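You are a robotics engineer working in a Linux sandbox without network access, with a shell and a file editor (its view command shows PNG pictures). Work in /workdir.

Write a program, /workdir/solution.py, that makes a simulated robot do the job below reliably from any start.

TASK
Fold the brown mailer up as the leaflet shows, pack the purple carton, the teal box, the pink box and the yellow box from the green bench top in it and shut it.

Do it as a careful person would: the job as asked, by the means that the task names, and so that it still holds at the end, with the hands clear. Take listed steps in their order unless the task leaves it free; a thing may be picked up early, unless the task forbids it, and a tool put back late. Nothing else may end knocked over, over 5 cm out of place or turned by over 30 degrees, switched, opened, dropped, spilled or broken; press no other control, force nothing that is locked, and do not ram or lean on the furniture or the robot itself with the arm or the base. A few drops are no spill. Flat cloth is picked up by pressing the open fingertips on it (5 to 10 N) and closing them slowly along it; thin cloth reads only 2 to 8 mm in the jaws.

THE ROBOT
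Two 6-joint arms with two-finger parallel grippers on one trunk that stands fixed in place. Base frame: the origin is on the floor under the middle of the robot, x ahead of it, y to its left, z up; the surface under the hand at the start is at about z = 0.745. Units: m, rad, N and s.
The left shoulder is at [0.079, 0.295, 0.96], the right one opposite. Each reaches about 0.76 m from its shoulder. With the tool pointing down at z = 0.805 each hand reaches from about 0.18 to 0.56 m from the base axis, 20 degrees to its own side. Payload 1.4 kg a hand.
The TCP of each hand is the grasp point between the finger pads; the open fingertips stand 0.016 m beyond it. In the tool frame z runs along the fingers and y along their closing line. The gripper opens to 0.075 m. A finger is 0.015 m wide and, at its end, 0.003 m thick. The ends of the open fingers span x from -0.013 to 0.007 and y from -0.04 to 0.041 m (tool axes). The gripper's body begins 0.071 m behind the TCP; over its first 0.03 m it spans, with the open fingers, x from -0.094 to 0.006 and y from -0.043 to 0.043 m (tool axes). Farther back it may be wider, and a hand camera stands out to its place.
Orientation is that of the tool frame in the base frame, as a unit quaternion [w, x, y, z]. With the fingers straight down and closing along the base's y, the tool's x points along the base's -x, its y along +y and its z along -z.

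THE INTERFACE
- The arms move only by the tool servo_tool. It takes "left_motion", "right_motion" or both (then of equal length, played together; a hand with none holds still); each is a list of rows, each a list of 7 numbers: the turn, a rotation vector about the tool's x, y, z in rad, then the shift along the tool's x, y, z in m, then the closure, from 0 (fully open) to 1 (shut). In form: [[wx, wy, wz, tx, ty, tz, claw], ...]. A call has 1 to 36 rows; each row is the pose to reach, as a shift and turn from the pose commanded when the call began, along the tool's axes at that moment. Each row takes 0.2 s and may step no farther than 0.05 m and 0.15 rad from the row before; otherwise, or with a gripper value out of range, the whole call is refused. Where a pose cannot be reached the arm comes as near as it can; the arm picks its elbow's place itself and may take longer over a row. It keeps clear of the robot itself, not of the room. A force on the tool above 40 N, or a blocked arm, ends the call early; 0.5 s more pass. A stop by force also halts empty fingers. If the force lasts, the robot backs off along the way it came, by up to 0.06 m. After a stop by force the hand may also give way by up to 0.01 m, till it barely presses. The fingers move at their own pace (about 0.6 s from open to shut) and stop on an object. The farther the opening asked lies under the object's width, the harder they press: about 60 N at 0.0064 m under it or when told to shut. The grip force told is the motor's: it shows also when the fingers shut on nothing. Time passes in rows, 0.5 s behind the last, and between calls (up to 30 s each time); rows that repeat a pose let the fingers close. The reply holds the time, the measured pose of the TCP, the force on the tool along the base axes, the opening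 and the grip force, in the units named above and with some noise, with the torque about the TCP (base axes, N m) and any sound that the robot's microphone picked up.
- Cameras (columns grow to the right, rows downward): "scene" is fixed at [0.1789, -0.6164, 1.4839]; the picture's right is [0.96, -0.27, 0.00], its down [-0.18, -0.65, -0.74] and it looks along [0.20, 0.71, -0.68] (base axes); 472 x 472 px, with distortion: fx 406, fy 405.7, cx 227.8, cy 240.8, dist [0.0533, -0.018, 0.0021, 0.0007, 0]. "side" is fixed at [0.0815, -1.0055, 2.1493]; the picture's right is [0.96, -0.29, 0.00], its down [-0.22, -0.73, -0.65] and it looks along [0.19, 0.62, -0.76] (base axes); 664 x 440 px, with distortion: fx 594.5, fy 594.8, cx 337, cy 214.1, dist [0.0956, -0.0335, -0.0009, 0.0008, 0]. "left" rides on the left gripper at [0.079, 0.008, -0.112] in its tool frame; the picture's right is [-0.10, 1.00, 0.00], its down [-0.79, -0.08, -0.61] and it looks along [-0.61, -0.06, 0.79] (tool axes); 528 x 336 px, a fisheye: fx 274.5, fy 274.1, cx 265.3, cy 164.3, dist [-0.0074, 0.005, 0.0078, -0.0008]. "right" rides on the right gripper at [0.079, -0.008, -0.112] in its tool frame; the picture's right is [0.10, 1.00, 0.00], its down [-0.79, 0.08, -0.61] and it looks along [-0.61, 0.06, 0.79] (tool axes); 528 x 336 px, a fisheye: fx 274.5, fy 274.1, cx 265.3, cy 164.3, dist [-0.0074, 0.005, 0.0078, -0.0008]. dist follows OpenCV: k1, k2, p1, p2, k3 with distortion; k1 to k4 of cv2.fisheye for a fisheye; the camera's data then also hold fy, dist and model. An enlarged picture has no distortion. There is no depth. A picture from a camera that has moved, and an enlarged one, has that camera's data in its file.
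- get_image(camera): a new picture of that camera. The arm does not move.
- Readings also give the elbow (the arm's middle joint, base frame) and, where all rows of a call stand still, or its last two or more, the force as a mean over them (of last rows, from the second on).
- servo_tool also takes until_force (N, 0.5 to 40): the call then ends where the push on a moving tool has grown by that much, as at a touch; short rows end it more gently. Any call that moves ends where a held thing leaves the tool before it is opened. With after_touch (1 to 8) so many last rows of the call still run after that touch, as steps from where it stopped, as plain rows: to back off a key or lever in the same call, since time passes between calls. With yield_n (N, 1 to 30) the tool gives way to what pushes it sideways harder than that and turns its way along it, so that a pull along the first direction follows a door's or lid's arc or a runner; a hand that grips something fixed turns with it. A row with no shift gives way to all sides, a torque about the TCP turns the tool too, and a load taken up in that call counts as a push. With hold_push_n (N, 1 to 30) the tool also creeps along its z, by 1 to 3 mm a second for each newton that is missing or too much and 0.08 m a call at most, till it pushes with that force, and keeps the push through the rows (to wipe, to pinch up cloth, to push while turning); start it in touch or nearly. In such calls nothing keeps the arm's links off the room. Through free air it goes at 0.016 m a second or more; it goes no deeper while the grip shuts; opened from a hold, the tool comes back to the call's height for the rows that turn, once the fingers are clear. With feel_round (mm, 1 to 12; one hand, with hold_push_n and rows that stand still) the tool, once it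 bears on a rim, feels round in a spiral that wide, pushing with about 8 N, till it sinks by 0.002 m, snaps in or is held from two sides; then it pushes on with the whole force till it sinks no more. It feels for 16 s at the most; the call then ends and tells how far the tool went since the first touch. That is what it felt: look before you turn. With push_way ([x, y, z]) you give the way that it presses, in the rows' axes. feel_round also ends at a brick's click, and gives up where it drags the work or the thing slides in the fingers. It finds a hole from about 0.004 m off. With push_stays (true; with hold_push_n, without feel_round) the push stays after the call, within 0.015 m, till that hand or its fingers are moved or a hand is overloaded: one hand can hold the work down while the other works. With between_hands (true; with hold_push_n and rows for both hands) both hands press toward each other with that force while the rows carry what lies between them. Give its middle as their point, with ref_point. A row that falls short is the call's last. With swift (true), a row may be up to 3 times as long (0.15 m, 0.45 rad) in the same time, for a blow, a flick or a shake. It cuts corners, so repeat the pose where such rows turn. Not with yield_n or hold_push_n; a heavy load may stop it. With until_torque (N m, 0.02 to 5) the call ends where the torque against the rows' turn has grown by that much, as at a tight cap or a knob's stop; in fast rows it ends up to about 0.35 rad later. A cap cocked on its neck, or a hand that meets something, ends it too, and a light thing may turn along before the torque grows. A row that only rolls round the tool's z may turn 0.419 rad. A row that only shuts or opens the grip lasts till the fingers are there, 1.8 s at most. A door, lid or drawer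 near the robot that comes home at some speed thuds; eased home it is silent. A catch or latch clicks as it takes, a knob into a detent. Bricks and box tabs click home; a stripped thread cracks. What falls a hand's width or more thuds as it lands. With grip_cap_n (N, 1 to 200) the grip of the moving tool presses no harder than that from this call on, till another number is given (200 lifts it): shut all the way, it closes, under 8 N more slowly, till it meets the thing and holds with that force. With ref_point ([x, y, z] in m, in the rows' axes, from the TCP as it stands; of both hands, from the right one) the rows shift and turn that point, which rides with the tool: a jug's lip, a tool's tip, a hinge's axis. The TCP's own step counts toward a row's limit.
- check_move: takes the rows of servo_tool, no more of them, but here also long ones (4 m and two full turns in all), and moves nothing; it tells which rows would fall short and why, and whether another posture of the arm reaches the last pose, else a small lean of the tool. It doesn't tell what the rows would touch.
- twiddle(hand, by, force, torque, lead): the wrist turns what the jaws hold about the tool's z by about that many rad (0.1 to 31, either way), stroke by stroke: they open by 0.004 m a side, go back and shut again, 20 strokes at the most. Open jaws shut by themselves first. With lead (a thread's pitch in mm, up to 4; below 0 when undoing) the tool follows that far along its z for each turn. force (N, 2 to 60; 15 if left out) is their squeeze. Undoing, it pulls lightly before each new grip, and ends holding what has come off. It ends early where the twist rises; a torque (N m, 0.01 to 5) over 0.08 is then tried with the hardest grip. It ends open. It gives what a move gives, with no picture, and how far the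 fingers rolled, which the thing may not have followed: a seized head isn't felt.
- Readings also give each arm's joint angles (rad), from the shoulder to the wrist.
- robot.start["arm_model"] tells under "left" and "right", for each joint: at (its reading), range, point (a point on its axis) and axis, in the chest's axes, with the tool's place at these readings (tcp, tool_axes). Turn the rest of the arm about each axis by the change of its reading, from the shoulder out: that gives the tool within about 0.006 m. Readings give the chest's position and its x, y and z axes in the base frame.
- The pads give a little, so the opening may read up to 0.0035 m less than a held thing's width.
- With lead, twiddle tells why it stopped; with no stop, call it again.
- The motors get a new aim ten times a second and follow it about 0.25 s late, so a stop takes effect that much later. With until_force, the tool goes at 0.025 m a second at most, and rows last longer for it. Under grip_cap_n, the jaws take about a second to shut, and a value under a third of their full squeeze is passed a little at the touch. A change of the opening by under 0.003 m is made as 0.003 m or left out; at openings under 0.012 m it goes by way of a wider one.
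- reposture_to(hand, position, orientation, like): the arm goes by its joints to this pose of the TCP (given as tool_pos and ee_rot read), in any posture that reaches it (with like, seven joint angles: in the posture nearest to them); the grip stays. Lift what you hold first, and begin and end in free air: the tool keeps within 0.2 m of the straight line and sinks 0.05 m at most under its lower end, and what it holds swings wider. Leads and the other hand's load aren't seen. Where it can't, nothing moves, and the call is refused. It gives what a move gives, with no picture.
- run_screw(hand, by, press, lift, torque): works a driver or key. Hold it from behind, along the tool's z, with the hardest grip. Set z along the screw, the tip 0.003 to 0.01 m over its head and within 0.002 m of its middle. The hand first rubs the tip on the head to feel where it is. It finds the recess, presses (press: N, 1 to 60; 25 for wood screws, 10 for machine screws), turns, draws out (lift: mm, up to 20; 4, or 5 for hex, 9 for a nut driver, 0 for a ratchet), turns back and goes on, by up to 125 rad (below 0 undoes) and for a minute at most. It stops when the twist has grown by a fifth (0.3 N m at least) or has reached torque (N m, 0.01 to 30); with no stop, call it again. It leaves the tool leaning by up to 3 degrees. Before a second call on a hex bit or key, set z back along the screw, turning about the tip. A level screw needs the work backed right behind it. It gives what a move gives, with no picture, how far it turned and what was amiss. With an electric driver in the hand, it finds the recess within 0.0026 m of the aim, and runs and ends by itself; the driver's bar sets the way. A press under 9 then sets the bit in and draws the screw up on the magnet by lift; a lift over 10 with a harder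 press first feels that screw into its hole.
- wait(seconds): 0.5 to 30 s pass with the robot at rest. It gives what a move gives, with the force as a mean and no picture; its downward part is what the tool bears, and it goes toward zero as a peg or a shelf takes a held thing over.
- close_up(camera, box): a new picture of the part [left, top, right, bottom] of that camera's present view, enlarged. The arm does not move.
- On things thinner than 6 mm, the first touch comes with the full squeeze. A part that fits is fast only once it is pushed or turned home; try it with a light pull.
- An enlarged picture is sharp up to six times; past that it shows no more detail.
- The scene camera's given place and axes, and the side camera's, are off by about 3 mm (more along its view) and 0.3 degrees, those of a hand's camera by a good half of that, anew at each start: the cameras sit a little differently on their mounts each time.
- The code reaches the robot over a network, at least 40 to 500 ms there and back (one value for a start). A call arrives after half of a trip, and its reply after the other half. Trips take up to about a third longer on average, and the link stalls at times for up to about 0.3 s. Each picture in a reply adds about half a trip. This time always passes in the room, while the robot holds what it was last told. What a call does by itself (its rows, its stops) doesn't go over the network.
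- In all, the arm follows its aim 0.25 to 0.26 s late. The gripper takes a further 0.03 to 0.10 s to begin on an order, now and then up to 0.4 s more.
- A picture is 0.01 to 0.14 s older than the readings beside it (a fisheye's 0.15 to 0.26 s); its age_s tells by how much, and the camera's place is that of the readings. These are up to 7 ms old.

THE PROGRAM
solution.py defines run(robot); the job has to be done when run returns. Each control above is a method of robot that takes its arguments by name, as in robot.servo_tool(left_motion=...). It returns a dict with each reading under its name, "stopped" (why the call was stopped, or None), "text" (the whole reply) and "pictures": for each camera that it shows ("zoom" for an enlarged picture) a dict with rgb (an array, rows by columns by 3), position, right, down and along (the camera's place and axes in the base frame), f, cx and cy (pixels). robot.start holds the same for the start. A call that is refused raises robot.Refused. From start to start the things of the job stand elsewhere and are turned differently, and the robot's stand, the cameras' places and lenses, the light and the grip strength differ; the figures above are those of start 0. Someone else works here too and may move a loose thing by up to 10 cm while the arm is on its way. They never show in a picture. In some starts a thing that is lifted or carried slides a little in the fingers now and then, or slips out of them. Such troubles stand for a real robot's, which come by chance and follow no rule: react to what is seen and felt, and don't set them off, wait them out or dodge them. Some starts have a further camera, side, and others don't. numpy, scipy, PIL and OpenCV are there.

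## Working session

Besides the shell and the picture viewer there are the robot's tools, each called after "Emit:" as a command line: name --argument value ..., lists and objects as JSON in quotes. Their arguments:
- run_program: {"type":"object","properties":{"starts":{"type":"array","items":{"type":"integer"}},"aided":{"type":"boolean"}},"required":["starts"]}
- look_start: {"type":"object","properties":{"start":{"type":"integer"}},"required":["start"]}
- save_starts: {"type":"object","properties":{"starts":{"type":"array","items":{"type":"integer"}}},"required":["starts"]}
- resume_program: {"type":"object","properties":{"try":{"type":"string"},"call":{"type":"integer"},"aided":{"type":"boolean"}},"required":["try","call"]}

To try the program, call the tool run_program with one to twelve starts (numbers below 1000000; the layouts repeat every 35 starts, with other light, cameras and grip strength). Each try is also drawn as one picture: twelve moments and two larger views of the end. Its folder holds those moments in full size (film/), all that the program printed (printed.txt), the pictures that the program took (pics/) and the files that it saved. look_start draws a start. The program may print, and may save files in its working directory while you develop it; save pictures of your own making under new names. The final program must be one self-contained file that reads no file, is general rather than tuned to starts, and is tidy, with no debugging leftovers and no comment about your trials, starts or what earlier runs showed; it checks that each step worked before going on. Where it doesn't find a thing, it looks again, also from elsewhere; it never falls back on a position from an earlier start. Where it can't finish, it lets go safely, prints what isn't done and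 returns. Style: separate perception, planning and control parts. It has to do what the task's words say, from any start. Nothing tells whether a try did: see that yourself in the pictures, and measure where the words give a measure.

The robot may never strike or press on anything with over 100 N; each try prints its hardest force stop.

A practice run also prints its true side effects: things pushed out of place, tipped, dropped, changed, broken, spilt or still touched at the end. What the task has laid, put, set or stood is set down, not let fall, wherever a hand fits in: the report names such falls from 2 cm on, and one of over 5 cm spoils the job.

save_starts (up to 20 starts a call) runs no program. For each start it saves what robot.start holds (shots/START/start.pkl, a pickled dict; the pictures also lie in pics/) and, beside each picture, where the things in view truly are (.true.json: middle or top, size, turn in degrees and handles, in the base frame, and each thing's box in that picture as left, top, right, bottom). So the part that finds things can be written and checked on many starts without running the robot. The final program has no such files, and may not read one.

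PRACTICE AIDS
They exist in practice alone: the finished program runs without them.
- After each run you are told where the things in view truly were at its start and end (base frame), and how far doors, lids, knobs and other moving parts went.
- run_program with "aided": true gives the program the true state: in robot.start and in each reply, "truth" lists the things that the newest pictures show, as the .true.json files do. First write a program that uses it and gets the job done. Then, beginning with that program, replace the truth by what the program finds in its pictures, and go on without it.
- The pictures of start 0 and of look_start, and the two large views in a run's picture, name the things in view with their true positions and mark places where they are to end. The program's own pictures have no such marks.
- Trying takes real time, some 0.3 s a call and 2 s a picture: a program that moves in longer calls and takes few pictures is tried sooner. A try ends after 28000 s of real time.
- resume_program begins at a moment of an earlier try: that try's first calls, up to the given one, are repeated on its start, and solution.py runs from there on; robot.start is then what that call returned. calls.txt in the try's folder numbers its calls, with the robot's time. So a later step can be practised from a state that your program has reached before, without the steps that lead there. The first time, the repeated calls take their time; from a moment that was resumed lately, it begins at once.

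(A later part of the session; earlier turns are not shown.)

```bash
cd /workdir; wc -l src/*.py; grep -n "^def \|^class \|    def " src/6_job.py src/4_planning.py
```

```text
   135 src/1_geometry.py
   256 src/2_models.py
   302 src/3_perception.py
   436 src/4_planning.py
   232 src/5_control.py
   794 src/6_job.py
   150 src/hook.py
  2305 total
src/6_job.py:5:class Job:
src/6_job.py:8:    def __init__(self, robot):
src/6_job.py:16:    def steps(self):
src/6_job.py:28:    def move(self, **arguments):
src/6_job.py:32:    def aim(self, hand):
src/6_job.py:36:    def tip(self, hand):
src/6_job.py:40:    def until(self, done, action, trouble, tries=3, unsure=None):
src/6_job.py:55:    def let_go(self):
src/6_job.py:68:    def look(self, hands, unsure=None):
src/6_job.py:90:    def grasp(self, hand, target, opening, widths, lead=70):
src/6_job.py:99:    def shut(self, hand, widths):
src/6_job.py:104:    def release(self, hand, opening=30, lead=70):
src/6_job.py:109:    def bring(self, hand, hold, place, weight):
src/6_job.py:115:    def push_over(self, hand, target_at, stages, holder):
src/6_job.py:130:    def survey(self):
src/6_job.py:146:    def calibrate(self):
src/6_job.py:172:    def calibrate_fixed_cameras(self):
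src/6_job.py:186:    def ground_at(self, point):
src/6_job.py:192:    def locate(self, box, views, near=None):
src/6_job.py:199:    def find(self, box):
src/6_job.py:211:    def others(self, box):
src/6_job.py:214:    def travel(self, hand, target):
src/6_job.py:221:    def draw_nearer(self, hand, box):
src/6_job.py:231:    def hover(self, hand, box, grasp):
src/6_job.py:242:    def pick(self, hand, box, grasp, squared, width):
src/6_job.py:255:    def touch_down(self, hand, target):
src/6_job.py:263:    def leave_box(self, hand, room):
src/6_job.py:268:    def transfer(self, hand, box, places):
src/6_job.py:293:    def park(self, box, reserved=()):
src/6_job.py:311:    def clear_bench(self):
src/6_job.py:312:        def distance(box):
src/6_job.py:326:    def slide_blank(self):
src/6_job.py:329:        def there():
src/6_job.py:334:        def stroke():
src/6_job.py:348:    def raise_front_wall(self):
src/6_job.py:351:        def attempt():
src/6_job.py:364:    def lift_front_edge(self):
src/6_job.py:382:    def push_front_wall(self):
src/6_job.py:386:        def target_at(angle, extra):
src/6_job.py:390:        def holder(push):
src/6_job.py:408:    def raise_back_wall(self):
src/6_job.py:411:        def attempt():
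src/6_job.py:417:    def turn_back_wall(self):
src/6_job.py:443:    def fold_ears(self):
src/6_job.py:448:            def attempt():
src/6_job.py:460:    def hold_front_wall(self, hand, place):
src/6_job.py:468:    def fold_ear(self, hand, wall):
src/6_job.py:480:    def roll_sides(self):
src/6_job.py:486:            def attempt():
src/6_job.py:505:    def crease_right_side(self):
src/6_job.py:518:    def hold_back_ear(self, back):
src/6_job.py:528:    def hold_wall(self, hand, place):
src/6_job.py:537:    def get_under(self, hand, hold):
src/6_job.py:546:    def roll_side(self, hand, hold, last_hold):
src/6_job.py:564:    def lock_side(self, hand, last_hold):
src/6_job.py:588:    def squeeze_side(self, hand):
src/6_job.py:601:    def pack(self):
src/6_job.py:611:    def pack_box(self, box):
src/6_job.py:636:    def lower_in(self, box, goal):
src/6_job.py:653:    def nudge(self, start, end):
src/6_job.py:664:    def shut_lid(self):
src/6_job.py:667:        def attempt():
src/6_job.py:679:    def fold_wings(self):
src/6_job.py:702:    def pinch_wings(self, hands, lid):
src/6_job.py:704:        def each(targets):
src/6_job.py:718:    def put_tuck_in(self):
src/6_job.py:728:    def fold_tuck(self):
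src/6_job.py:732:        def target_at(angle, extra):
src/6_job.py:735:        def holder(push):
src/6_job.py:749:    def guide_tuck(self):
src/6_job.py:759:        def on_wedge(lid, force):
src/6_job.py:772:    def press_lid(self, force):
src/6_job.py:781:def run(robot):
src/4_planning.py:5:class Target:
src/4_planning.py:8:    def __init__(self, tip, opening=None, force=(0, 0, 0), torque=(0, 0, 0)):
src/4_planning.py:12:    def pressing(self, force, at=(0, 0, 0)):
src/4_planning.py:17:    def opened(self, opening):
src/4_planning.py:20:    def relaxed(self):
src/4_planning.py:23:    def backed(self, distance):
src/4_planning.py:26:    def shifted(self, x=0, y=0, z=0):
src/4_planning.py:29:    def moved(self, matrix):
src/4_planning.py:33:    def mirrored(self):
src/4_planning.py:38:    def toward(self, other, share):
src/4_planning.py:44:def for_hand(hand, targets):
src/4_planning.py:49:def fingertip(point, attitude, opening=0):
src/4_planning.py:53:def behind(panel, angles, x, y, gap=0):
src/4_planning.py:58:def inward(panel, angles):
src/4_planning.py:62:def pushing(panel, angles, x, y, gap, attitude, force):
src/4_planning.py:68:def pinching(panel, angles, x, y, pointing, face):
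src/4_planning.py:77:def watching(hand):
src/4_planning.py:82:def resting(hand):
src/4_planning.py:86:def surveying(hand):
src/4_planning.py:93:def calibrating(hand, blank):
src/4_planning.py:113:def box_grasp(box, lean, azimuth):
src/4_planning.py:120:def box_grasps(box):
src/4_planning.py:132:def can_stand(arm, tips, bench, others, margin):
src/4_planning.py:144:def can_take(arm, places, grasp, bench, others, margin):
src/4_planning.py:150:def plan_transfer(arm, box, bench, others, places):
src/4_planning.py:167:def parking_places(arm, box, bench, others):
src/4_planning.py:182:def dragging(arm, box):
src/4_planning.py:190:def carrying_height(box, place, others):
src/4_planning.py:207:def packing_grasps(box):
src/4_planning.py:211:def packed_pose(box):
src/4_planning.py:218:def nudging(box):
src/4_planning.py:224:def over(target, height):
src/4_planning.py:229:def beside(target):
src/4_planning.py:239:def next_slide(place, goal, bench):
src/4_planning.py:253:def sliding(arm, start, end, bench):
src/4_planning.py:278:def spanning_front(angle, span, inner=0, outer=0, height=-3):
src/4_planning.py:288:def front_push(angle, force):
src/4_planning.py:297:def front_hold(angle):
src/4_planning.py:301:def propped(place, angle):
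src/4_planning.py:306:def back_hold(angle, slant=29, x=-118, y=108):
src/4_planning.py:310:def back_turn(start, angle):
src/4_planning.py:325:def handle(angle):
src/4_planning.py:329:def ear_push(wall, wall_angle, angle, effort=1, gap=3):
src/4_planning.py:339:def ear_hold(back, ear):
src/4_planning.py:343:def side_jaws(point, outward, forward, opening=0, force=(0, 0, 0)):
src/4_planning.py:349:def side_roll(outer, curl, room=20):
src/4_planning.py:361:def side_right(outer, force, gap=1, outward=60, opening=WIDEST):
src/4_planning.py:368:def side_approach(x, height):
src/4_planning.py:372:def side_raise(outer):
src/4_planning.py:376:def side_hold(height):
src/4_planning.py:386:def lid_turn(angle):
src/4_planning.py:390:def wing_jaws(pad, opening, lid):
src/4_planning.py:396:def wing_push(angle, lid, effort=1, gap=3):
src/4_planning.py:404:def wing_pinch(lid):
src/4_planning.py:408:def on_lid(panel, lid, tuck, distance, gap=0):
src/4_planning.py:413:def lid_jaws(pad, slope, opening, rear=False, force=(0, 0, 0)):
src/4_planning.py:420:def astride_tuck(lid, span, force=0):
src/4_planning.py:426:def lid_press(lid, force, gap=0, slope=0, opening=WIDEST, reach=40):
src/4_planning.py:430:def tuck_push(angle, force, gap=2):
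```

```bash
cd /workdir; sed -n 1,330p src/6_job.py
```

```text
# ======================================================================================
# The job
# ======================================================================================

class Job:
    """The steps of the job. Each looks whether it has worked, and tries again if not."""

    def __init__(self, robot):
        self.rig = Rig(robot)
        self.hands = self.rig.hands
        self.eyes = Eyes(self.rig)
        self.boxes = {name: Box(name, size) for name, size in BOX_SIZES.items()}
        self.place, self.bench, self.carrier = None, None, None
        self.angles = dict.fromkeys(PANELS, 0.0)

    def steps(self):
        return [("find the mailer and the boxes", self.survey),
                ("clear the boxes out of the way", self.clear_bench),
                ("raise the front wall", self.raise_front_wall),
                ("raise the back wall", self.raise_back_wall),
                ("fold the ears in", self.fold_ears),
                ("roll the side walls in", self.roll_sides),
                ("pack the boxes", self.pack),
                ("fold the lid's flaps and shut it", self.shut_lid)]

    # ---- Shared means ----------------------------------------------------------------

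    def move(self, **arguments):
        """Moves in the mailer's frame."""
        self.rig.move(self.place, **arguments)

    def aim(self, hand):
        """The hand's present target in the mailer's frame."""
        return self.hands[hand].aim.moved(inverse(self.place))

    def tip(self, hand):
        """Where the hand's fingertips are, in the mailer's frame."""
        return inverse(self.place) @ self.hands[hand].tip

    def until(self, done, action, trouble, tries=3, unsure=None):
        """Repeats an action until it has worked."""
        for _ in range(tries):
            if done():
                return
            try:
                action()
            except Failed as failure:
                print(f"Trying again: {failure}.")
                self.let_go()
                if unsure is not None:
                    self.look(HANDS, unsure)
        if not done():
            raise Failed(trouble)

    def let_go(self):
        """Sets down what is carried, opens both hands and takes them away."""
        if self.carrier:
            hand, height = self.carrier
            self.carrier, aim = None, self.hands[hand].aim
            self.rig.move(**{hand: [aim.shifted(z=height - aim.tip[2, 3])]}, speed=50)
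        self.rig.move(**{name: [hand.aim.relaxed()] for name, hand in self.hands.items()}, grip=200)
        for name, hand in self.hands.items():
            free = hand.aim.opened(min(WIDEST, max(hand.width + 12, 28)))
            if hand.aim.tip[2, 3] < 920:
                self.rig.move(**{name: [free, free, free.backed(60)]})
            self.rig.move(**{name: [resting(name)]})

    def look(self, hands, unsure=None):
        """Measures the mailer's place, and the angles in `unsure`, with free hands and fixed cameras."""
        unsure = unsure or {}
        away = {hand: [watching(hand)] for hand in hands if apart(self.hands[hand].aim.tip, watching(hand).tip)[0] > 1}
        if away:
            self.rig.move(**away, speed=220, hold=1)
        cameras, fits = [*hands, *self.eyes.fixed], []
        for wide in (False, True):
            place = self.place
            if wide:
                yaws = bench_place(place)[2] + np.arange(-60, 61, 10)
                place = search_mailer([self.eyes.whole(camera) for camera in cameras], self.angles, yaws)
            views = [self.eyes.close(camera, carried(place, folded(OUTLINES, self.angles))) for camera in cameras]
            place, angles, misfit = fit_mailer(views, place, self.angles, unsure)
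            fits.append((misfit + .02 * wide, place, angles))
            if misfit < .06:
                break
        misfit, place, angles = min(fits, key=lambda fit: fit[0])
        if misfit > .15:
            raise Failed("the mailer does not look as it should")
        self.place, self.angles = place, angles

    def grasp(self, hand, target, opening, widths, lead=70):
        """Comes in along the fingers, shuts them and checks what they hold."""
        wide = target.opened(opening)
        self.move(**{hand: [wide.backed(lead), wide.backed(25), wide]}, hold=1)
        self.rig.settle(hand)
        if apart(self.hands[hand].tip, self.hands[hand].aim.tip)[0] > 12:
            raise Failed(f"the {hand} hand has met something")
        self.shut(hand, widths)

    def shut(self, hand, widths):
        self.rig.move(**{hand: [self.hands[hand].aim.opened(0)]}, hold=3, grip=200)
        if not widths[0] < self.hands[hand].width < widths[1]:
            raise Failed(f"the {hand} hand has missed its hold")

    def release(self, hand, opening=30, lead=70):
        slack = self.hands[hand].aim.relaxed()
        free = slack.opened(opening)
        self.rig.move(**{hand: [slack, free, free, free.backed(lead), resting(hand).opened(opening)]})

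    def bring(self, hand, hold, place, weight):
        """Slides the mailer, held so, to a place and presses it on the bench there."""
        self.rig.move(place, **{hand: [hold.shifted(z=2)]}, speed=80)
        self.place = place
        self.move(**{hand: [hold, hold.pressing(-weight * Z)]}, hold=1)

    def push_over(self, hand, target_at, stages, holder):
        """Pushes a panel over in stages, fitting the force to how far the fingers trail."""
        extra, ends = 0, [*stages, stages[-1], stages[-1]]
        for start, end in zip(ends, ends[1:]):
            path = [target_at(angle, extra) for angle in np.linspace(start, end, int((end - start) / 8) + 2)[1:]]
            self.move(**{hand: path, OTHER[hand]: [holder(target) for target in path]}, speed=50, hold=1)
            way = self.place[:3, :3] @ unit(target_at(end, 5).force)
            lag = (self.hands[hand].aim.tip - self.hands[hand].tip)[:3, 3] @ way
            if end == stages[-1] and lag < 2:
                break
            extra = np.clip(extra + .9 * lag / self.hands[hand].softness(way), -3, 5)
        return extra

    # ---- Finding things --------------------------------------------------------------

    def survey(self):
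        for _ in range(3):
            if self.calibrate():
                break
        else:
            raise Failed("the flat mailer was not found")
        views = []
        for postures in zip(*[surveying(hand) for hand in HANDS]):
            self.rig.move(**{hand: [posture] for hand, posture in zip(HANDS, postures)}, speed=220, hold=1)
            views += [self.eyes.whole(hand) for hand in HANDS]
        self.bench = measure_bench(views)
        self.calibrate_fixed_cameras()
        for box in self.boxes.values():
            if not self.locate(box, views):
                self.find(box)

    def calibrate(self):
        """Finds the blank, and from views of it the errors of both arms' readings."""
        self.rig.move(**{hand: surveying(hand)[:1] for hand in HANDS}, hold=1)
        views = [self.eyes.whole(camera) for camera in (*HANDS, *self.eyes.fixed)]
        blank = search_mailer(views, {}, np.arange(-180, 180, 10))
        blank = fit_mailer(views, blank, {}, {})[0]
        sightings = {hand: [] for hand in HANDS}
        for postures in zip(*[[watching(hand), *calibrating(hand, blank), watching(hand)] for hand in HANDS]):
            self.rig.move(**{hand: [posture] for hand, posture in zip(HANDS, postures)}, speed=200, hold=1)
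            for name, hand in self.hands.items():
                view = self.eyes.whole(name)
                camera = fit_camera(view, blank, aim_camera(view, blank) if len(sightings[name]) < 3 else view.place, 1)
                if camera is not None:
                    seen = camera @ inverse(view.place) @ hand.tip @ hand.arm.mount(hand.arm.errors)
                    sightings[name].append((hand.joints, hand.lag, seen))
                    hand.arm.calibrate(sightings[name])
        self.place, good = blank, True
        for name, hand in self.hands.items():
            kept = sightings[name]
            if len(kept) >= 7:
                misses = hand.arm.calibrate(kept)
                kept = list(itertools.compress(kept, misses < max(2.5, 2.5 * np.median(misses))))
            if len(kept) < 7 or hand.arm.calibrate(kept).max() > 6:
                hand.arm.errors, good = 0 * hand.arm.errors, False
        return good

    def calibrate_fixed_cameras(self):
        """Corrects the fixed cameras against the blank, and gives up those that see too little of it."""
        cameras, self.eyes.fixed = self.eyes.fixed, {}
        self.look(HANDS)
        self.rig.move(**{hand: surveying(hand)[-1:] for hand in HANDS}, speed=220)
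        self.eyes.fixed = cameras
        for camera in list(cameras):
            view = self.eyes.close(camera, carried(self.place, BORDER))
            place = fit_camera(view, self.place, aim_camera(view, self.place), .3)
            if place is None:
                del cameras[camera]
            else:
                cameras[camera] = place @ inverse(view.place) @ cameras[camera]

    def ground_at(self, point):
        """The height of what lies on the bench at a point: the blank or nothing."""
        local = carried(inverse(self.place), point)
        flat = ["base"] if self.angles["back"] > 30 else PANELS
        return CARD if any(depth_in(PANELS[name][1], local) > 0 for name in flat) else 0

    def locate(self, box, views, near=None):
        point = search_box(views, box, near)
        place = None if point is None else fit_box(views, box, point, self.ground_at(point))
        if place is not None:
            box.place = place
        return place is not None

    def find(self, box):
        """Looks for a box all over the bench, from ever lower."""
        for drop in (0, 50):
            for postures in zip(*[[watching(hand), *surveying(hand)] for hand in HANDS]):
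                self.rig.move(**{hand: [posture.shifted(z=-drop * (self.angles["back"] < 30))]
                                 for hand, posture in zip(HANDS, postures)}, speed=220, hold=1)
                if self.locate(box, [self.eyes.whole(camera) for camera in (*HANDS, *self.eyes.fixed)]):
                    return self.rig.move(**{hand: [resting(hand)] for hand in HANDS}, speed=220)
        raise Failed(f"the {box.name} was not found")

    # ---- Moving the boxes ------------------------------------------------------------

    def others(self, box):
        return [other for other in self.boxes.values() if other is not box and not other.packed]

    def travel(self, hand, target):
        """Goes to a target above the boxes, whatever way the wrist has to turn."""
        here = self.hands[hand].aim
        here = here.shifted(z=max(0, 830 - here.tip[2, 3])).opened(target.opening)
        midway = Target(self.hands[hand].arm.halfway(here.tip, target.tip))
        self.rig.move(**{hand: [here, midway.shifted(z=max(0, 880 - midway.tip[2, 3])), target]}, speed=200, spin=50, hold=1)

    def draw_nearer(self, hand, box):
        start, end = dragging(self.hands[hand].arm, box)
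        self.travel(hand, start.shifted(z=45))
        self.rig.move(**{hand: [start.shifted(z=8), start, start.pressing(-6 * Z)]}, speed=50, hold=1)
        self.rig.move(**{hand: [end.pressing(-6 * Z), end.relaxed(), end.shifted(z=70)]}, speed=60)
        box.place = shift(*.8 * (end.tip - start.tip)[:3, 3]) @ box.place
        self.travel(hand, surveying(hand)[1])
        if not self.locate(box, [self.eyes.whole(hand)], box.place[:2, 3]):
            self.find(box)

    def hover(self, hand, box, grasp):
        """Looks at a box from over its grasp. Tells whether it still lies where it was."""
        target, was = Target(box.place @ grasp, WIDEST).backed(HOVER), box.place
        self.travel(hand, target)
        if not self.locate(box, [self.eyes.whole(hand)], was[:2, 3]):
            self.find(box)
            return False
        turn = wrapped(bench_place(box.place)[2] - bench_place(was)[2], 180)
        box.place = pose(was[:3, :3] @ rotation(Z * np.radians(turn)), box.place[:3, 3])
        return length((box.place - was)[:3, 3]) < 15 and abs(turn) < 12

    def pick(self, hand, box, grasp, squared, width):
        """Grips a box. Returns the tip's pose in the box's frame."""
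        target = Target(box.place @ grasp, WIDEST)
        self.rig.move(**{hand: [target.backed(30), target]}, speed=90, hold=1)
        self.rig.settle(hand)
        self.rig.move(**{hand: [target.opened(0)]}, hold=6, grip=25)
        if not width - 5 < self.hands[hand].width < width + 2.5:
            self.rig.move(**{hand: [target, target, target.backed(HOVER)]}, grip=200)
            raise Slipped(f"the {box.name} is not in the jaws")
        miss = (inverse(target.tip) @ self.hands[hand].tip)[:3, 3]
        self.carrier = hand, target.tip[2, 3]
        return squared @ shift(miss[0], 0, miss[2])

    def touch_down(self, hand, target):
        """Lowers what is carried until it stands. Returns how much higher than planned that is."""
        self.rig.move(**{hand: [target.shifted(z=3), target.shifted(z=-1).pressing(-2 * Z)]}, speed=40, hold=1,
                      carrying=True)
        if (self.hands[hand].tip - target.tip)[2, 3] > 3:
            self.rig.move(**{hand: [target.shifted(z=-2).pressing(-5 * Z)]}, hold=1, carrying=True)
        return (self.hands[hand].tip - target.tip)[2, 3]

    def leave_box(self, hand, room):
        aim, self.carrier = self.hands[hand].aim, None
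        free = aim.shifted(z=(self.hands[hand].tip - aim.tip)[2, 3]).opened(min(WIDEST, self.hands[hand].width + room))
        self.rig.move(**{hand: [free, free, free, free.backed(30), free.backed(HOVER)]}, speed=110, grip=200)

    def transfer(self, hand, box, places):
        """Takes a box to one of the places. Tells whether it has."""
        for _ in range(4):
            plan = plan_transfer(self.hands[hand].arm, box, self.bench, self.others(box), places)
            if plan is None:
                return False
            grasp, squared, width, place = plan
            if self.hover(hand, box, grasp):
                held = Target(self.pick(hand, box, grasp, squared, width))
                place = on_bench(*bench_place(place), self.ground_at(place[:3, 3]))
                height, start = carrying_height(box, place, self.others(box)), self.hands[hand].aim
                try:
                    self.rig.move(**{hand: [start.shifted(z=height), held.moved(place).shifted(z=height)]},
                                  speed=130, carrying=True)
                    self.touch_down(hand, held.moved(place))
                    self.leave_box(hand, 30)
                except Failed as failure:
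                    self.carrier = None if isinstance(failure, Slipped) else self.carrier
                    place = self.hands[hand].tip @ inverse(held.tip)
                    raise
                finally:
                    box.place = on_bench(*bench_place(place), self.ground_at(place[:3, 3]))
                return True
        return False

    def park(self, box, reserved=()):
        """Takes a box to the bench's left end, by way of the middle if need be."""
        relay = [on_bench(RELAY[0] + dx, RELAY[1], yaw) for dx in (0, 40) for yaw in range(-180, 180, 15)]
        for _ in range(6):
            hand = "left" if box.place[1, 3] > RELAY[1] - 50 else "right"
            if self.hands[OTHER[hand]].aim.tip[2, 3] < 920:
                self.rig.move(**{OTHER[hand]: [resting(OTHER[hand])]}, speed=220)
            try:
                if hand == "left" and self.transfer(hand, box, parking_places(
                        self.hands[hand].arm, box, self.bench, [*self.others(box), *reserved])):
                    return
                if not self.transfer(hand, box, relay):
                    self.draw_nearer(hand, box)
            except Failed as failure:
                print(f"Trying again: {failure}.")
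                self.let_go()
        raise Failed(f"the {box.name} could not be moved")

    def clear_bench(self):
        def distance(box):
            return length(box.place[:2, 3] - self.hands["left" if box.place[1, 3] > 0 else "right"].arm.shoulder[:2])

        # The carton is packed with the hand more upright than the rest, so the nearest place is kept for it.
        carton = Box("purple carton", BOX_SIZES["purple carton"])
        places = parking_places(self.hands["left"].arm, carton, self.bench, [])
        carton.place, reserved = places[0] if places else None, [carton] * bool(places)
        for box in sorted(self.boxes.values(), key=lambda box: (box.place[1, 3] < 0, distance(box))):
            reserved = [] if box.name == carton.name else reserved
            self.park(box, reserved)
        self.rig.move(**{hand: [resting(hand)] for hand in HANDS}, speed=220)

    # ---- The front and back walls ----------------------------------------------------

    def slide_blank(self):
        goal = self.bench.for_front

        def there():
            distance, angle = apart(self.place, goal)
```

```bash
cd /workdir; sed -n 1,236p src/4_planning.py
```

```text
# ======================================================================================
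# Planning
# ======================================================================================

class Target:
    """A pose of the fingertips, the jaws' opening, and the force and torque to exert there."""

    def __init__(self, tip, opening=None, force=(0, 0, 0), torque=(0, 0, 0)):
        self.tip, self.opening = tip, opening
        self.force, self.torque = np.array(force, float), np.array(torque, float)

    def pressing(self, force, at=(0, 0, 0)):
        """With a further force, at a point given in the tool's axes."""
        torque = np.cross(self.tip[:3, :3] @ at, force)
        return Target(self.tip, self.opening, self.force + force, self.torque + torque)

    def opened(self, opening):
        return Target(self.tip, opening, self.force, self.torque)

    def relaxed(self):
        return Target(self.tip, self.opening)

    def backed(self, distance):
        return Target(self.tip @ shift(z=-distance), self.opening)

    def shifted(self, x=0, y=0, z=0):
        return Target(shift(x, y, z) @ self.tip, self.opening)

    def moved(self, matrix):
        axes = matrix[:3, :3]
        return Target(matrix @ self.tip, self.opening, axes @ self.force, axes @ self.torque)

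    def mirrored(self):
        flip = np.array([-1, 1, 1])
        tip = np.diag([*flip, 1]) @ self.tip @ np.diag([1, -1, 1, 1])
        return Target(tip, self.opening, flip * self.force, -flip * self.torque)

    def toward(self, other, share):
        return Target(between(self.tip, other.tip, share), other.opening,
                      self.force + share * (other.force - self.force),
                      self.torque + share * (other.torque - self.torque))


def for_hand(hand, targets):
    """Targets on the mailer's right side, or their mirror images for the left hand."""
    return {hand: [target if hand == "right" else target.mirrored() for target in targets]}


def fingertip(point, attitude, opening=0):
    return Target(pose(leaning(*attitude), point), opening)


def behind(panel, angles, x, y, gap=0):
    """A point at a gap from the outer face of a panel."""
    return carried(panel_poses(angles)[panel], (x, y, -CARD / 2 - gap))


def inward(panel, angles):
    return panel_poses(angles)[panel][:3, 2]


def pushing(panel, angles, x, y, gap, attitude, force):
    """Shut fingers that push on the outer face of a panel."""
    point = np.maximum(behind(panel, angles, x, y, gap), (-np.inf, -np.inf, 7))
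    return fingertip(point, attitude).pressing(force * inward(panel, angles))


def pinching(panel, angles, x, y, pointing, face):
    """Jaws on both faces of a panel, pointing along a direction of the blank."""
    along = unit([*pointing, 0])
    axes = np.column_stack([np.cross(face * Z, along), face * Z, along])
    return Target(panel_poses(angles)[panel] @ pose(axes, (x, y, 0)), 0)


# ---- Where to look from (base frame) -------------------------------------------------

def watching(hand):
    """Beside the work, with the hand's camera on it."""
    return fingertip((315, 15 - SIDE[hand] * 185, 975), (25, -SIDE[hand] * 112, 180), WIDEST)


def resting(hand):
    return fingertip((300, -20 - SIDE[hand] * 340, 930), (0, 180, 180), WIDEST)


def surveying(hand):
    """Places from which one hand sees its half of the bench."""
    return [fingertip((x, -SIDE[hand] * y, z), (lean, -SIDE[hand] * azimuth, 180), WIDEST)
            for x, y, z, lean, azimuth in ((285, 200, 950, -15, 180), (470, 160, 955, 32, 180),
                                           (470, 340, 955, 30, 195), (285, 350, 935, -18, 180))]


def calibrating(hand, blank):
    """Varied postures from which the hand's camera sees the flat blank."""
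    x, y = np.clip(blank[:2, 3], (350, -50), (420, 80))
    side = -SIDE[hand]
    postures = [(0, 150, 900, 0, 0, 0), (100, 140, 840, -.5, -.3, 1.4), (-20, 170, 830, -.6, 0, 1.5),
                (60, 120, 830, 0, -.5, .7), (-30, 130, 850, 0, 0, -.1), (80, 180, 880, -.3, -.6, 0),
                (0, 190, 820, .15, -.1, 1.2), (40, 120, 860, -.7, -.2, .6)]
    return [Target(pose(rotation([rx * side, ry, 0]) @ rotation([0, 0, -rz * side]) @ leaning(0, 180, 180),
                        (x + dx, y + side * dy, z)), 0) for dx, dy, z, rx, ry, rz in postures]


# ---- Moving the boxes ----------------------------------------------------------------

RELAY = (370, 15)           # where the right hand leaves a box for the left
HOVER = 85
# Balls around the open hand: x, y, z from the fingertips, and the radius.
HAND_HULL = np.array([(0, 38, 0, 6), (0, -38, 0, 6), (0, 50, -82, 14), (0, -50, -82, 14), (-85, 35, -94, 14),
                      (-85, -35, -94, 14), (89, 0, -126, 18), (-44, 0, -160, 42), (-44, 0, -200, 48)], float)


def box_grasp(box, lean, azimuth):
    """The tip's pose in a box's frame, with level jaws that lean toward an azimuth."""
    axes = leaning(lean, azimuth, 180)
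    height = box.size[2] / 2 - 4 + 5 * abs(sind(lean))
    return pose(axes, np.append(axes[:2, 2] * 6, height))


def box_grasps(box):
    """All ways to take a box, best first: the grasp, the same once the jaws have squared it, its width."""
    choices = [(azimuth, twist, box.size[1], abs(twist)) for azimuth in (0, 180)
               for twist in ((0, -10, 10, -20, 20) if box.size[1] > 30 else (0, -15, 15, -30, 30))]
    if box.size[0] < WIDEST - 10:
        choices += [(azimuth, 0, box.size[0], box.size[0] / 2 - 10) for azimuth in (-90, 90)]
    grasps = [(cost + .4 * abs(lean - 12), lean, azimuth, twist, width)
              for azimuth, twist, width, cost in choices for lean in (-38, -30, -20, -10, 0, 12, 22, 30, 38)]
    return [(box_grasp(box, lean, azimuth + twist), box_grasp(box, lean, azimuth), width)
            for _, lean, azimuth, twist, width in sorted(grasps)]


def can_stand(arm, tips, bench, others, margin):
    """For many tip poses: does the arm reach them, and the hand miss trunk, sill and other boxes?"""
    centres, radii = tips[:, None, :3, 3] + HAND_HULL[:, :3] @ tips[:, :3, :3].swapaxes(1, 2), HAND_HULL[:, 3]
    beside_trunk = np.maximum((centres[..., [0, 2, 2]] - (180, 890, 800)) * (1, 1, -1), 0)
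    clear = length(beside_trunk) > radii
    clear &= centres[..., 1] + radii < bench.left - bench.SILL_DEPTH * (centres[..., 2] + radii > bench.SILL_UNDERSIDE)
    for box in others:
        beyond = np.abs(carried(inverse(box.place), centres) - Z * box.size[2] / 2) - box.size / 2
        clear &= length(np.maximum(beyond, 0)) > radii + 6
    return clear.all(1) & (arm.margins(tips) > margin)


def can_take(arm, places, grasp, bench, others, margin):
    """For many places of a box: can the hand come down to this grasp on it?"""
    tips = np.array(places).reshape(-1, 4, 4) @ grasp
    return np.all([can_stand(arm, tips @ shift(z=-back), bench, others, margin) for back in (0, 40, HOVER)], axis=0)


def plan_transfer(arm, box, bench, others, places):
    """The best grasp that takes a box to one of the places, which come in order of preference."""
    places = np.array(places).reshape(-1, 4, 4)
    turns = np.abs(wrapped(np.degrees(np.arctan2(places[:, 1, 0], places[:, 0, 0])) - bench_place(box.place)[2]))
    plans = []
    for rank, (grasp, squared, width) in enumerate(box_grasps(box)):
        if len(plans) < 12 and can_take(arm, [box.place], grasp, bench, others, .15)[0]:
            for index in np.flatnonzero(can_take(arm, places, squared, bench, others, .15) & (turns < 140))[:20]:
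                way = np.array([between(box.place @ squared, places[index] @ squared, share)
                                for share in np.linspace(0, 1, 9)])
                lifted = shift(z=carrying_height(box, places[index], others)) @ way
                if can_stand(arm, shift(z=20) @ way, bench, [], .1).all() and arm.margins(lifted).min() > .1:
                    plans.append((rank + 60 * index / len(places), rank, grasp, squared, width, places[index]))
                    break
    return min(plans)[2:] if plans else None


def parking_places(arm, box, bench, others):
    """Places at the bench's left end, clear of the folding, from which the box can be packed."""
    row = bench.parking_row
    spots = [(x, row + y) for y in (0, 30, 60, -30, -60) for x in np.arange(max(bench.front + 50, 280), bench.back + 50, 10)
             if (y >= 0 or x > 520)
             and all(length(other.place[:2, 3] - (x, row + y)) > box.radius + other.radius + 5 for other in others)]
    places = [on_bench(x, y, yaw) for x, y in sorted(spots, key=lambda spot: spot[0] + 2 * abs(spot[1] - row))
              for yaw in sorted(range(-165, 181, 15), key=lambda yaw: abs(sind(yaw - 20)))]
    for margin in (.25, .12):
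        usable = np.any([can_take(arm, places, grasp, bench, others, margin) for grasp in packing_grasps(box)], axis=0)
        if usable.sum() > 5:
            break
    return list(itertools.compress(places, usable))


def dragging(arm, box):
    """The stroke of shut fingers that press on a far box and draw it nearer."""
    away = unit((box.place[:3, 3] - arm.shoulder) * (1, 1, 0))
    attitude = (52, np.degrees(np.arctan2(-away[1], -away[0])), 90 * arm.side)
    start = fingertip(box.place[:3, 3] + 4 * away + box.size[2] * Z, attitude)
    return start, start.shifted(*-110 * away).pressing(-2 * away)


def carrying_height(box, place, others):
    """As low as the boxes along the way allow."""
    way = np.linspace(box.place[:2, 3], place[:2, 3], 20)
    return max([15] + [other.size[2] + 10 for other in others
                       if length(way - other.place[:2, 3]).min() < box.radius + other.radius + 25])


# Where each box goes in the mailer: x, y, the way its length runs, and its tilt about the mailer's
# x and y, which keeps the fingers off the walls.
PACKING = {"purple carton": (0, 28, 180, 21, 0), "teal box": (0, -13, -90, 0, 0),
           "pink box": (-54, -13, -90, 0, 11), "yellow box": (52, -13, -90, 0, -13)}
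# The strokes by which shut fingers then close up the gaps, to leave room for the next box and the lid's wings.
# Each has its start, its end and how much further the fingers lean, to reach down along the wall.
NUDGES = {"purple carton": ((0, -2, 13), (0, 27, 13), 0), "pink box": ((-87, -13, 11), (-66, -13, 11), 6),
          "yellow box": ((83, -13, 11), (63, -13, 11), -2)}


def packing_grasps(box):
    return [box_grasp(box, 25 if box.size[1] > 30 else 12, azimuth) for azimuth in (0, 180)]


def packed_pose(box):
    """The box's pose in the mailer at the moment when its lowest edge touches the floor."""
    x, y, yaw, about_x, about_y = PACKING[box.name]
    tilted = pose(rotation(np.radians([about_x, about_y, 0])) @ rotation(Z * np.radians(yaw)), (x, y, 0))
    return shift(z=CARD - carried(tilted, box.corners)[:, 2].min()) @ tilted


def nudging(box):
    start, end, lean = NUDGES[box.name]
    axes = rotation(Y * np.radians(lean)) @ (packed_pose(box) @ packing_grasps(box)[0])[:3, :3]
    return Target(pose(axes, start), 0), Target(pose(axes, end), 0)


def over(target, height):
    """Higher up in the mailer, on a line that leans with the hand and away from the lid."""
    return target.shifted(-target.tip[0, 2] * height, -.07 * height, height)


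def beside(target):
    """Clear of the mailer's left wall."""
    return over(target, 80).shifted(x=-165 - target.tip[0, 3])


# ---- Sliding the blank (base frame) --------------------------------------------------

PRESSING_SPOTS = folded(inner_points(15, 14), {}) * (1, 1, 0)
```

```bash
cd /workdir; sed -n 595,794p src/6_job.py
```

```text
            if not 6.5 < self.hands[hand].width < 24:
                break
        raise Failed(f"the {hand} side wall is not between the fingers")

    # ---- Packing ---------------------------------------------------------------------

    def pack(self):
        distance, angle = apart(self.place, self.bench.for_packing)
        if distance > 20 or angle > 10:
            self.hold_wall("right", self.bench.for_packing)
            self.release("right")
        for name in PACKING:
            box = self.boxes[name]
            self.until(lambda: box.packed, lambda: self.pack_box(box), f"the {name} is not in the mailer", 6)
        self.rig.move(left=[resting("left")], speed=220)

    def pack_box(self, box):
        arm, others = self.hands["left"].arm, self.others(box)
        choices = [(arm.margins([box.place @ grasp])[0], index) for index, grasp in enumerate(packing_grasps(box))
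                   if can_take(arm, [box.place], grasp, self.bench, others, .06)[0]]
        if not choices:
            return self.park(box)
        if max(choices)[1]:
            box.place = box.place @ turn_about(np.zeros(3), Z, 180)
        grasp = packing_grasps(box)[0]
        if not self.hover("left", box, grasp):
            return None
        goal = Target(packed_pose(box) @ self.pick("left", box, grasp, grasp, box.size[1]))
        try:
            self.lower_in(box, goal)
        except Slipped:
            self.carrier = None
            print(f"The {box.name} has slipped.")
        self.move(left=[over(goal, 105).opened(WIDEST)], hold=1)
        point = search_box([self.eyes.whole("left")], box, self.place[:2, 3], 40)
        box.packed = point is not None and (np.abs(carried(inverse(self.place), point)[:2]) < (85, 55)).all()
        if box.packed and box.name in NUDGES:
            self.nudge(*nudging(box))
        self.move(left=[beside(goal).shifted(x=-35, z=25)], speed=200)
        return None if box.packed else self.find(box)

    def lower_in(self, box, goal):
        """Carries a box to the mailer, looks where that is now, and sets the box down in it."""
        start, waiting = self.hands["left"].aim, beside(goal).moved(self.place)
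        low = carrying_height(box, waiting.tip, self.others(box))
        self.rig.move(left=[start.shifted(z=low), waiting.shifted(z=low + 5 + (start.tip - waiting.tip)[2, 3])],
                      speed=130, hold=1, carrying=True)
        self.look(["right"])
        self.move(right=[resting("right").moved(inverse(self.place))], speed=220)
        self.move(left=[beside(goal), over(goal, 80)], speed=130, hold=1, carrying=True)
        for aside in ((0, 0), (5 * np.sign(PACKING[box.name][0]), -5), (0, -9)):
            place = goal.shifted(*aside)
            self.move(left=[over(place, 30)], speed=70, hold=1, carrying=True)
            self.rig.settle("left")
            if self.touch_down("left", place.moved(self.place)) < 8:
                break
        self.leave_box("left", 9)

    def nudge(self, start, end):
        self.move(left=[over(start, 90), over(start, 25)], hold=1)
        self.rig.settle("left")
        self.move(left=[start], speed=50, hold=1)
        on_top = (self.hands["left"].tip - self.hands["left"].aim.tip)[2, 3] > 5        # then they drag the box
        self.move(left=[end.pressing((2 if on_top else .4) * unit((end.tip - start.tip)[:3, 3]))], speed=30, hold=2)
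        self.move(left=[end.shifted(z=12) if on_top else end.toward(start, .4)], speed=50)
        self.move(left=[over(self.aim("left"), 90)])

    # ---- The lid ---------------------------------------------------------------------

    def shut_lid(self):
        unsure, gaps = {"lid": (-20, 95), "tuck": (-20, 150)}, []

        def attempt():
            if self.angles["lid"] < 58:
                self.fold_wings()
                self.put_tuck_in()
            else:
                self.move(right=[lid_press(90, 0, gap) for gap in (150, 55)])
            gaps.append(self.press_lid(min(14 + 4 * len(gaps), 22)))
            self.look(HANDS, unsure)

        self.look(HANDS, unsure)
        self.until(lambda: gaps and gaps[-1] < 3.5 and self.angles["lid"] > 79, attempt, "the lid is not shut", 7, unsure)

    def fold_wings(self):
        """Folds both wings in. The left hand ends pinching its wing against the lid, and holds that tipped."""
        lid = self.angles["lid"] * (self.angles["lid"] > 16)
        if lid == 0:
            self.hold_wall("left", self.bench.for_lid)
            self.pinch_wings(["right"], lid)
            self.release("left")
            self.move(right=[self.aim("right").pressing(-5 * Z)], hold=1)
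            self.look(["left"], {"lid": (-12, 12)})
            self.pinch_wings(["left"], lid)
        else:
            self.pinch_wings(HANDS, lid)
            self.place = self.bench.for_lid
            self.move(left=[wing_pinch(lid).mirrored()], right=[wing_pinch(lid)], speed=40, spin=17, hold=2)
        unfolding = [wing_push(angle, lid, max(0, (angle - 97) / 53)) for angle in range(165, 70, -15)]
        self.move(left=[self.aim("left").pressing(-3 * Z)], right=[self.aim("right").relaxed()])
        self.move(right=unfolding, speed=50)
        self.move(right=[unfolding[-1].backed(70)])
        tipping = [wing_pinch(angle).mirrored().pressing(-2.5 * Z) for angle in np.linspace(lid, LID_TIPPED, 7)]
        self.rig.move(right=[watching("right")], speed=220)
        self.move(left=tipping[1:], speed=50, spin=17, hold=1)
        self.angles["lid"] = LID_TIPPED

    def pinch_wings(self, hands, lid):
        """Folds a wing flat against the lid and pinches both. Two hands that do so steady each other."""
        def each(targets):
            return {hand: for_hand(hand, targets)[hand] for hand in hands}

        start = 60 * (min(self.angles[f"{hand} wing"] for hand in hands) > 80)
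        ready = wing_push(start, lid, 0, 28).opened(0)
        self.rig.move(**{hand: [resting(hand).opened(0)] for hand in hands}, speed=220)
        self.move(**each([ready.backed(45), ready]))
        self.move(**each([wing_push(angle, lid) for angle in range(start, 151, 15)]), speed=60, hold=1)
        self.move(**each([wing_pinch(lid)]), hold=3, grip=200)
        for hand in hands:
            if not 3.2 < self.hands[hand].width < 8:
                raise Failed(f"the {hand} wing is not folded")
            self.angles[f"{hand} wing"] = 104

    def put_tuck_in(self):
        for _ in range(3):
            self.look(["right"], {"lid": (LID_TIPPED - 10, LID_TIPPED + 10), "tuck": (-20, 120)})
            if self.fold_tuck():
                return self.guide_tuck()
            print("Trying again: the tuck is not folded.")
            free = self.aim("right").relaxed().opened(WIDEST)
            self.move(right=[free, free, free.shifted(z=90), free.shifted(170, 0, 90)], grip=200)
        raise Failed("the tuck does not fold")

    def fold_tuck(self):
        """Folds the tuck and squeezes it toward the lid. Tells whether the two make a wedge in the jaws."""
        right, pinch, start = self.hands["right"], self.aim("left"), np.clip(self.angles["tuck"], 0, 70)

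        def target_at(angle, extra):
            return tuck_push(angle, np.interp(angle - start, (0, 15, 105), (0, 2.8, 4.2)) + extra)

        def holder(push):
            moment = push.torque + np.cross((push.tip - pinch.tip)[:3, 3], push.force)
            return Target(pinch.tip, 0, pinch.force - .7 * push.force * (1, 1, 0), -.8 * moment * X)

        ready = tuck_push(start, 0, 16)
        self.move(right=[ready.shifted(170, 0, 15), ready])
        self.move(right=[tuck_push(start, 0, 4)], speed=50)
        self.push_over("right", target_at, [start, *[angle for angle in (40, 75, 105) if angle > start + 10]], holder)
        if apart(right.tip, right.aim.tip)[0] > 22:
            return False
        self.move(right=[astride_tuck(LID_TIPPED, 48, 5).opened(28)], left=[pinch], hold=7, grip=14)
        self.angles["tuck"] = 55
        return 32 < right.width < 58

    def guide_tuck(self):
        """Both hands lower the lid till the tuck is behind the front wall. The right one ends on the lid.

        Jaws that went on squeezing would drive the wedge out, so they stay as they are and are pressed on it."""
        right, span, lids = self.hands["right"], self.hands["right"].width, np.linspace(LID_TIPPED, LID_TUCKED, 5)
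        aside = (self.tip("left") - wing_pinch(LID_TIPPED).mirrored().tip)[:3, 3]
        pinches = [wing_pinch(lid).mirrored().shifted(*aside).moved(self.place).opened(12 * (lid > 62)) for lid in lids]
        pushed_back = (self.tip("right") - astride_tuck(LID_TIPPED, span).tip)[1, 3]
        self.place = self.place @ shift(y=pushed_back)

        def on_wedge(lid, force):
            return astride_tuck(lid, span, force).moved(self.place).opened(span - .7)

        self.rig.move(left=pinches, right=[on_wedge(lid, 6) for lid in lids], speed=40, spin=17, hold=2)
        if (right.tip - on_wedge(LID_TUCKED, 0).tip)[2, 3] > 7:
            self.rig.move(right=[on_wedge(LID_TUCKED + further, 6) for further in (9, 9, 9, 2)], speed=40, spin=17, hold=1)
        free = pinches[-1].opened(16)
        self.rig.move(left=[free, free, free.backed(45)], speed=40)
        self.rig.move(left=[free.backed(80), resting("left")])
        self.move(right=[lid_press(lid, 3, 0, slope, span + wider, span / 2 / sind(32.5))
                         for lid, slope, wider in ((71, 28, 4), (72, 20, 10), (73, 8, 18), (74, 0, WIDEST))],
                  speed=40, spin=17, hold=1, grip=200)

    def press_lid(self, force):
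        """Presses the lid home. Returns how far above its shut place the finger came to rest."""
        self.move(right=[lid_press(80, 3), lid_press(90, 5), lid_press(90, force)], speed=40, spin=17, hold=2)
        gap = (self.tip("right") - self.aim("right").tip)[2, 3]
        self.move(right=[lid_press(90, 0, height) for height in (0, 15, 120)])
        self.angles.update({"lid": 90, "tuck": 90})
        return gap


def run(robot):
    job = Job(robot)
    steps = job.steps()
    for index, (_, step) in enumerate(steps):
        try:
            step()
        except (Failed, robot.Refused) as failure:
            print(f"Stopped: {failure}. Not done: {'; '.join(name for name, _ in steps[index:])}.")
            try:
                job.let_go()
            except (Failed, robot.Refused) as further:
                print(f"The hands could not be taken clear: {further}.")
            return
    print("The mailer is folded, packed and shut.")
```

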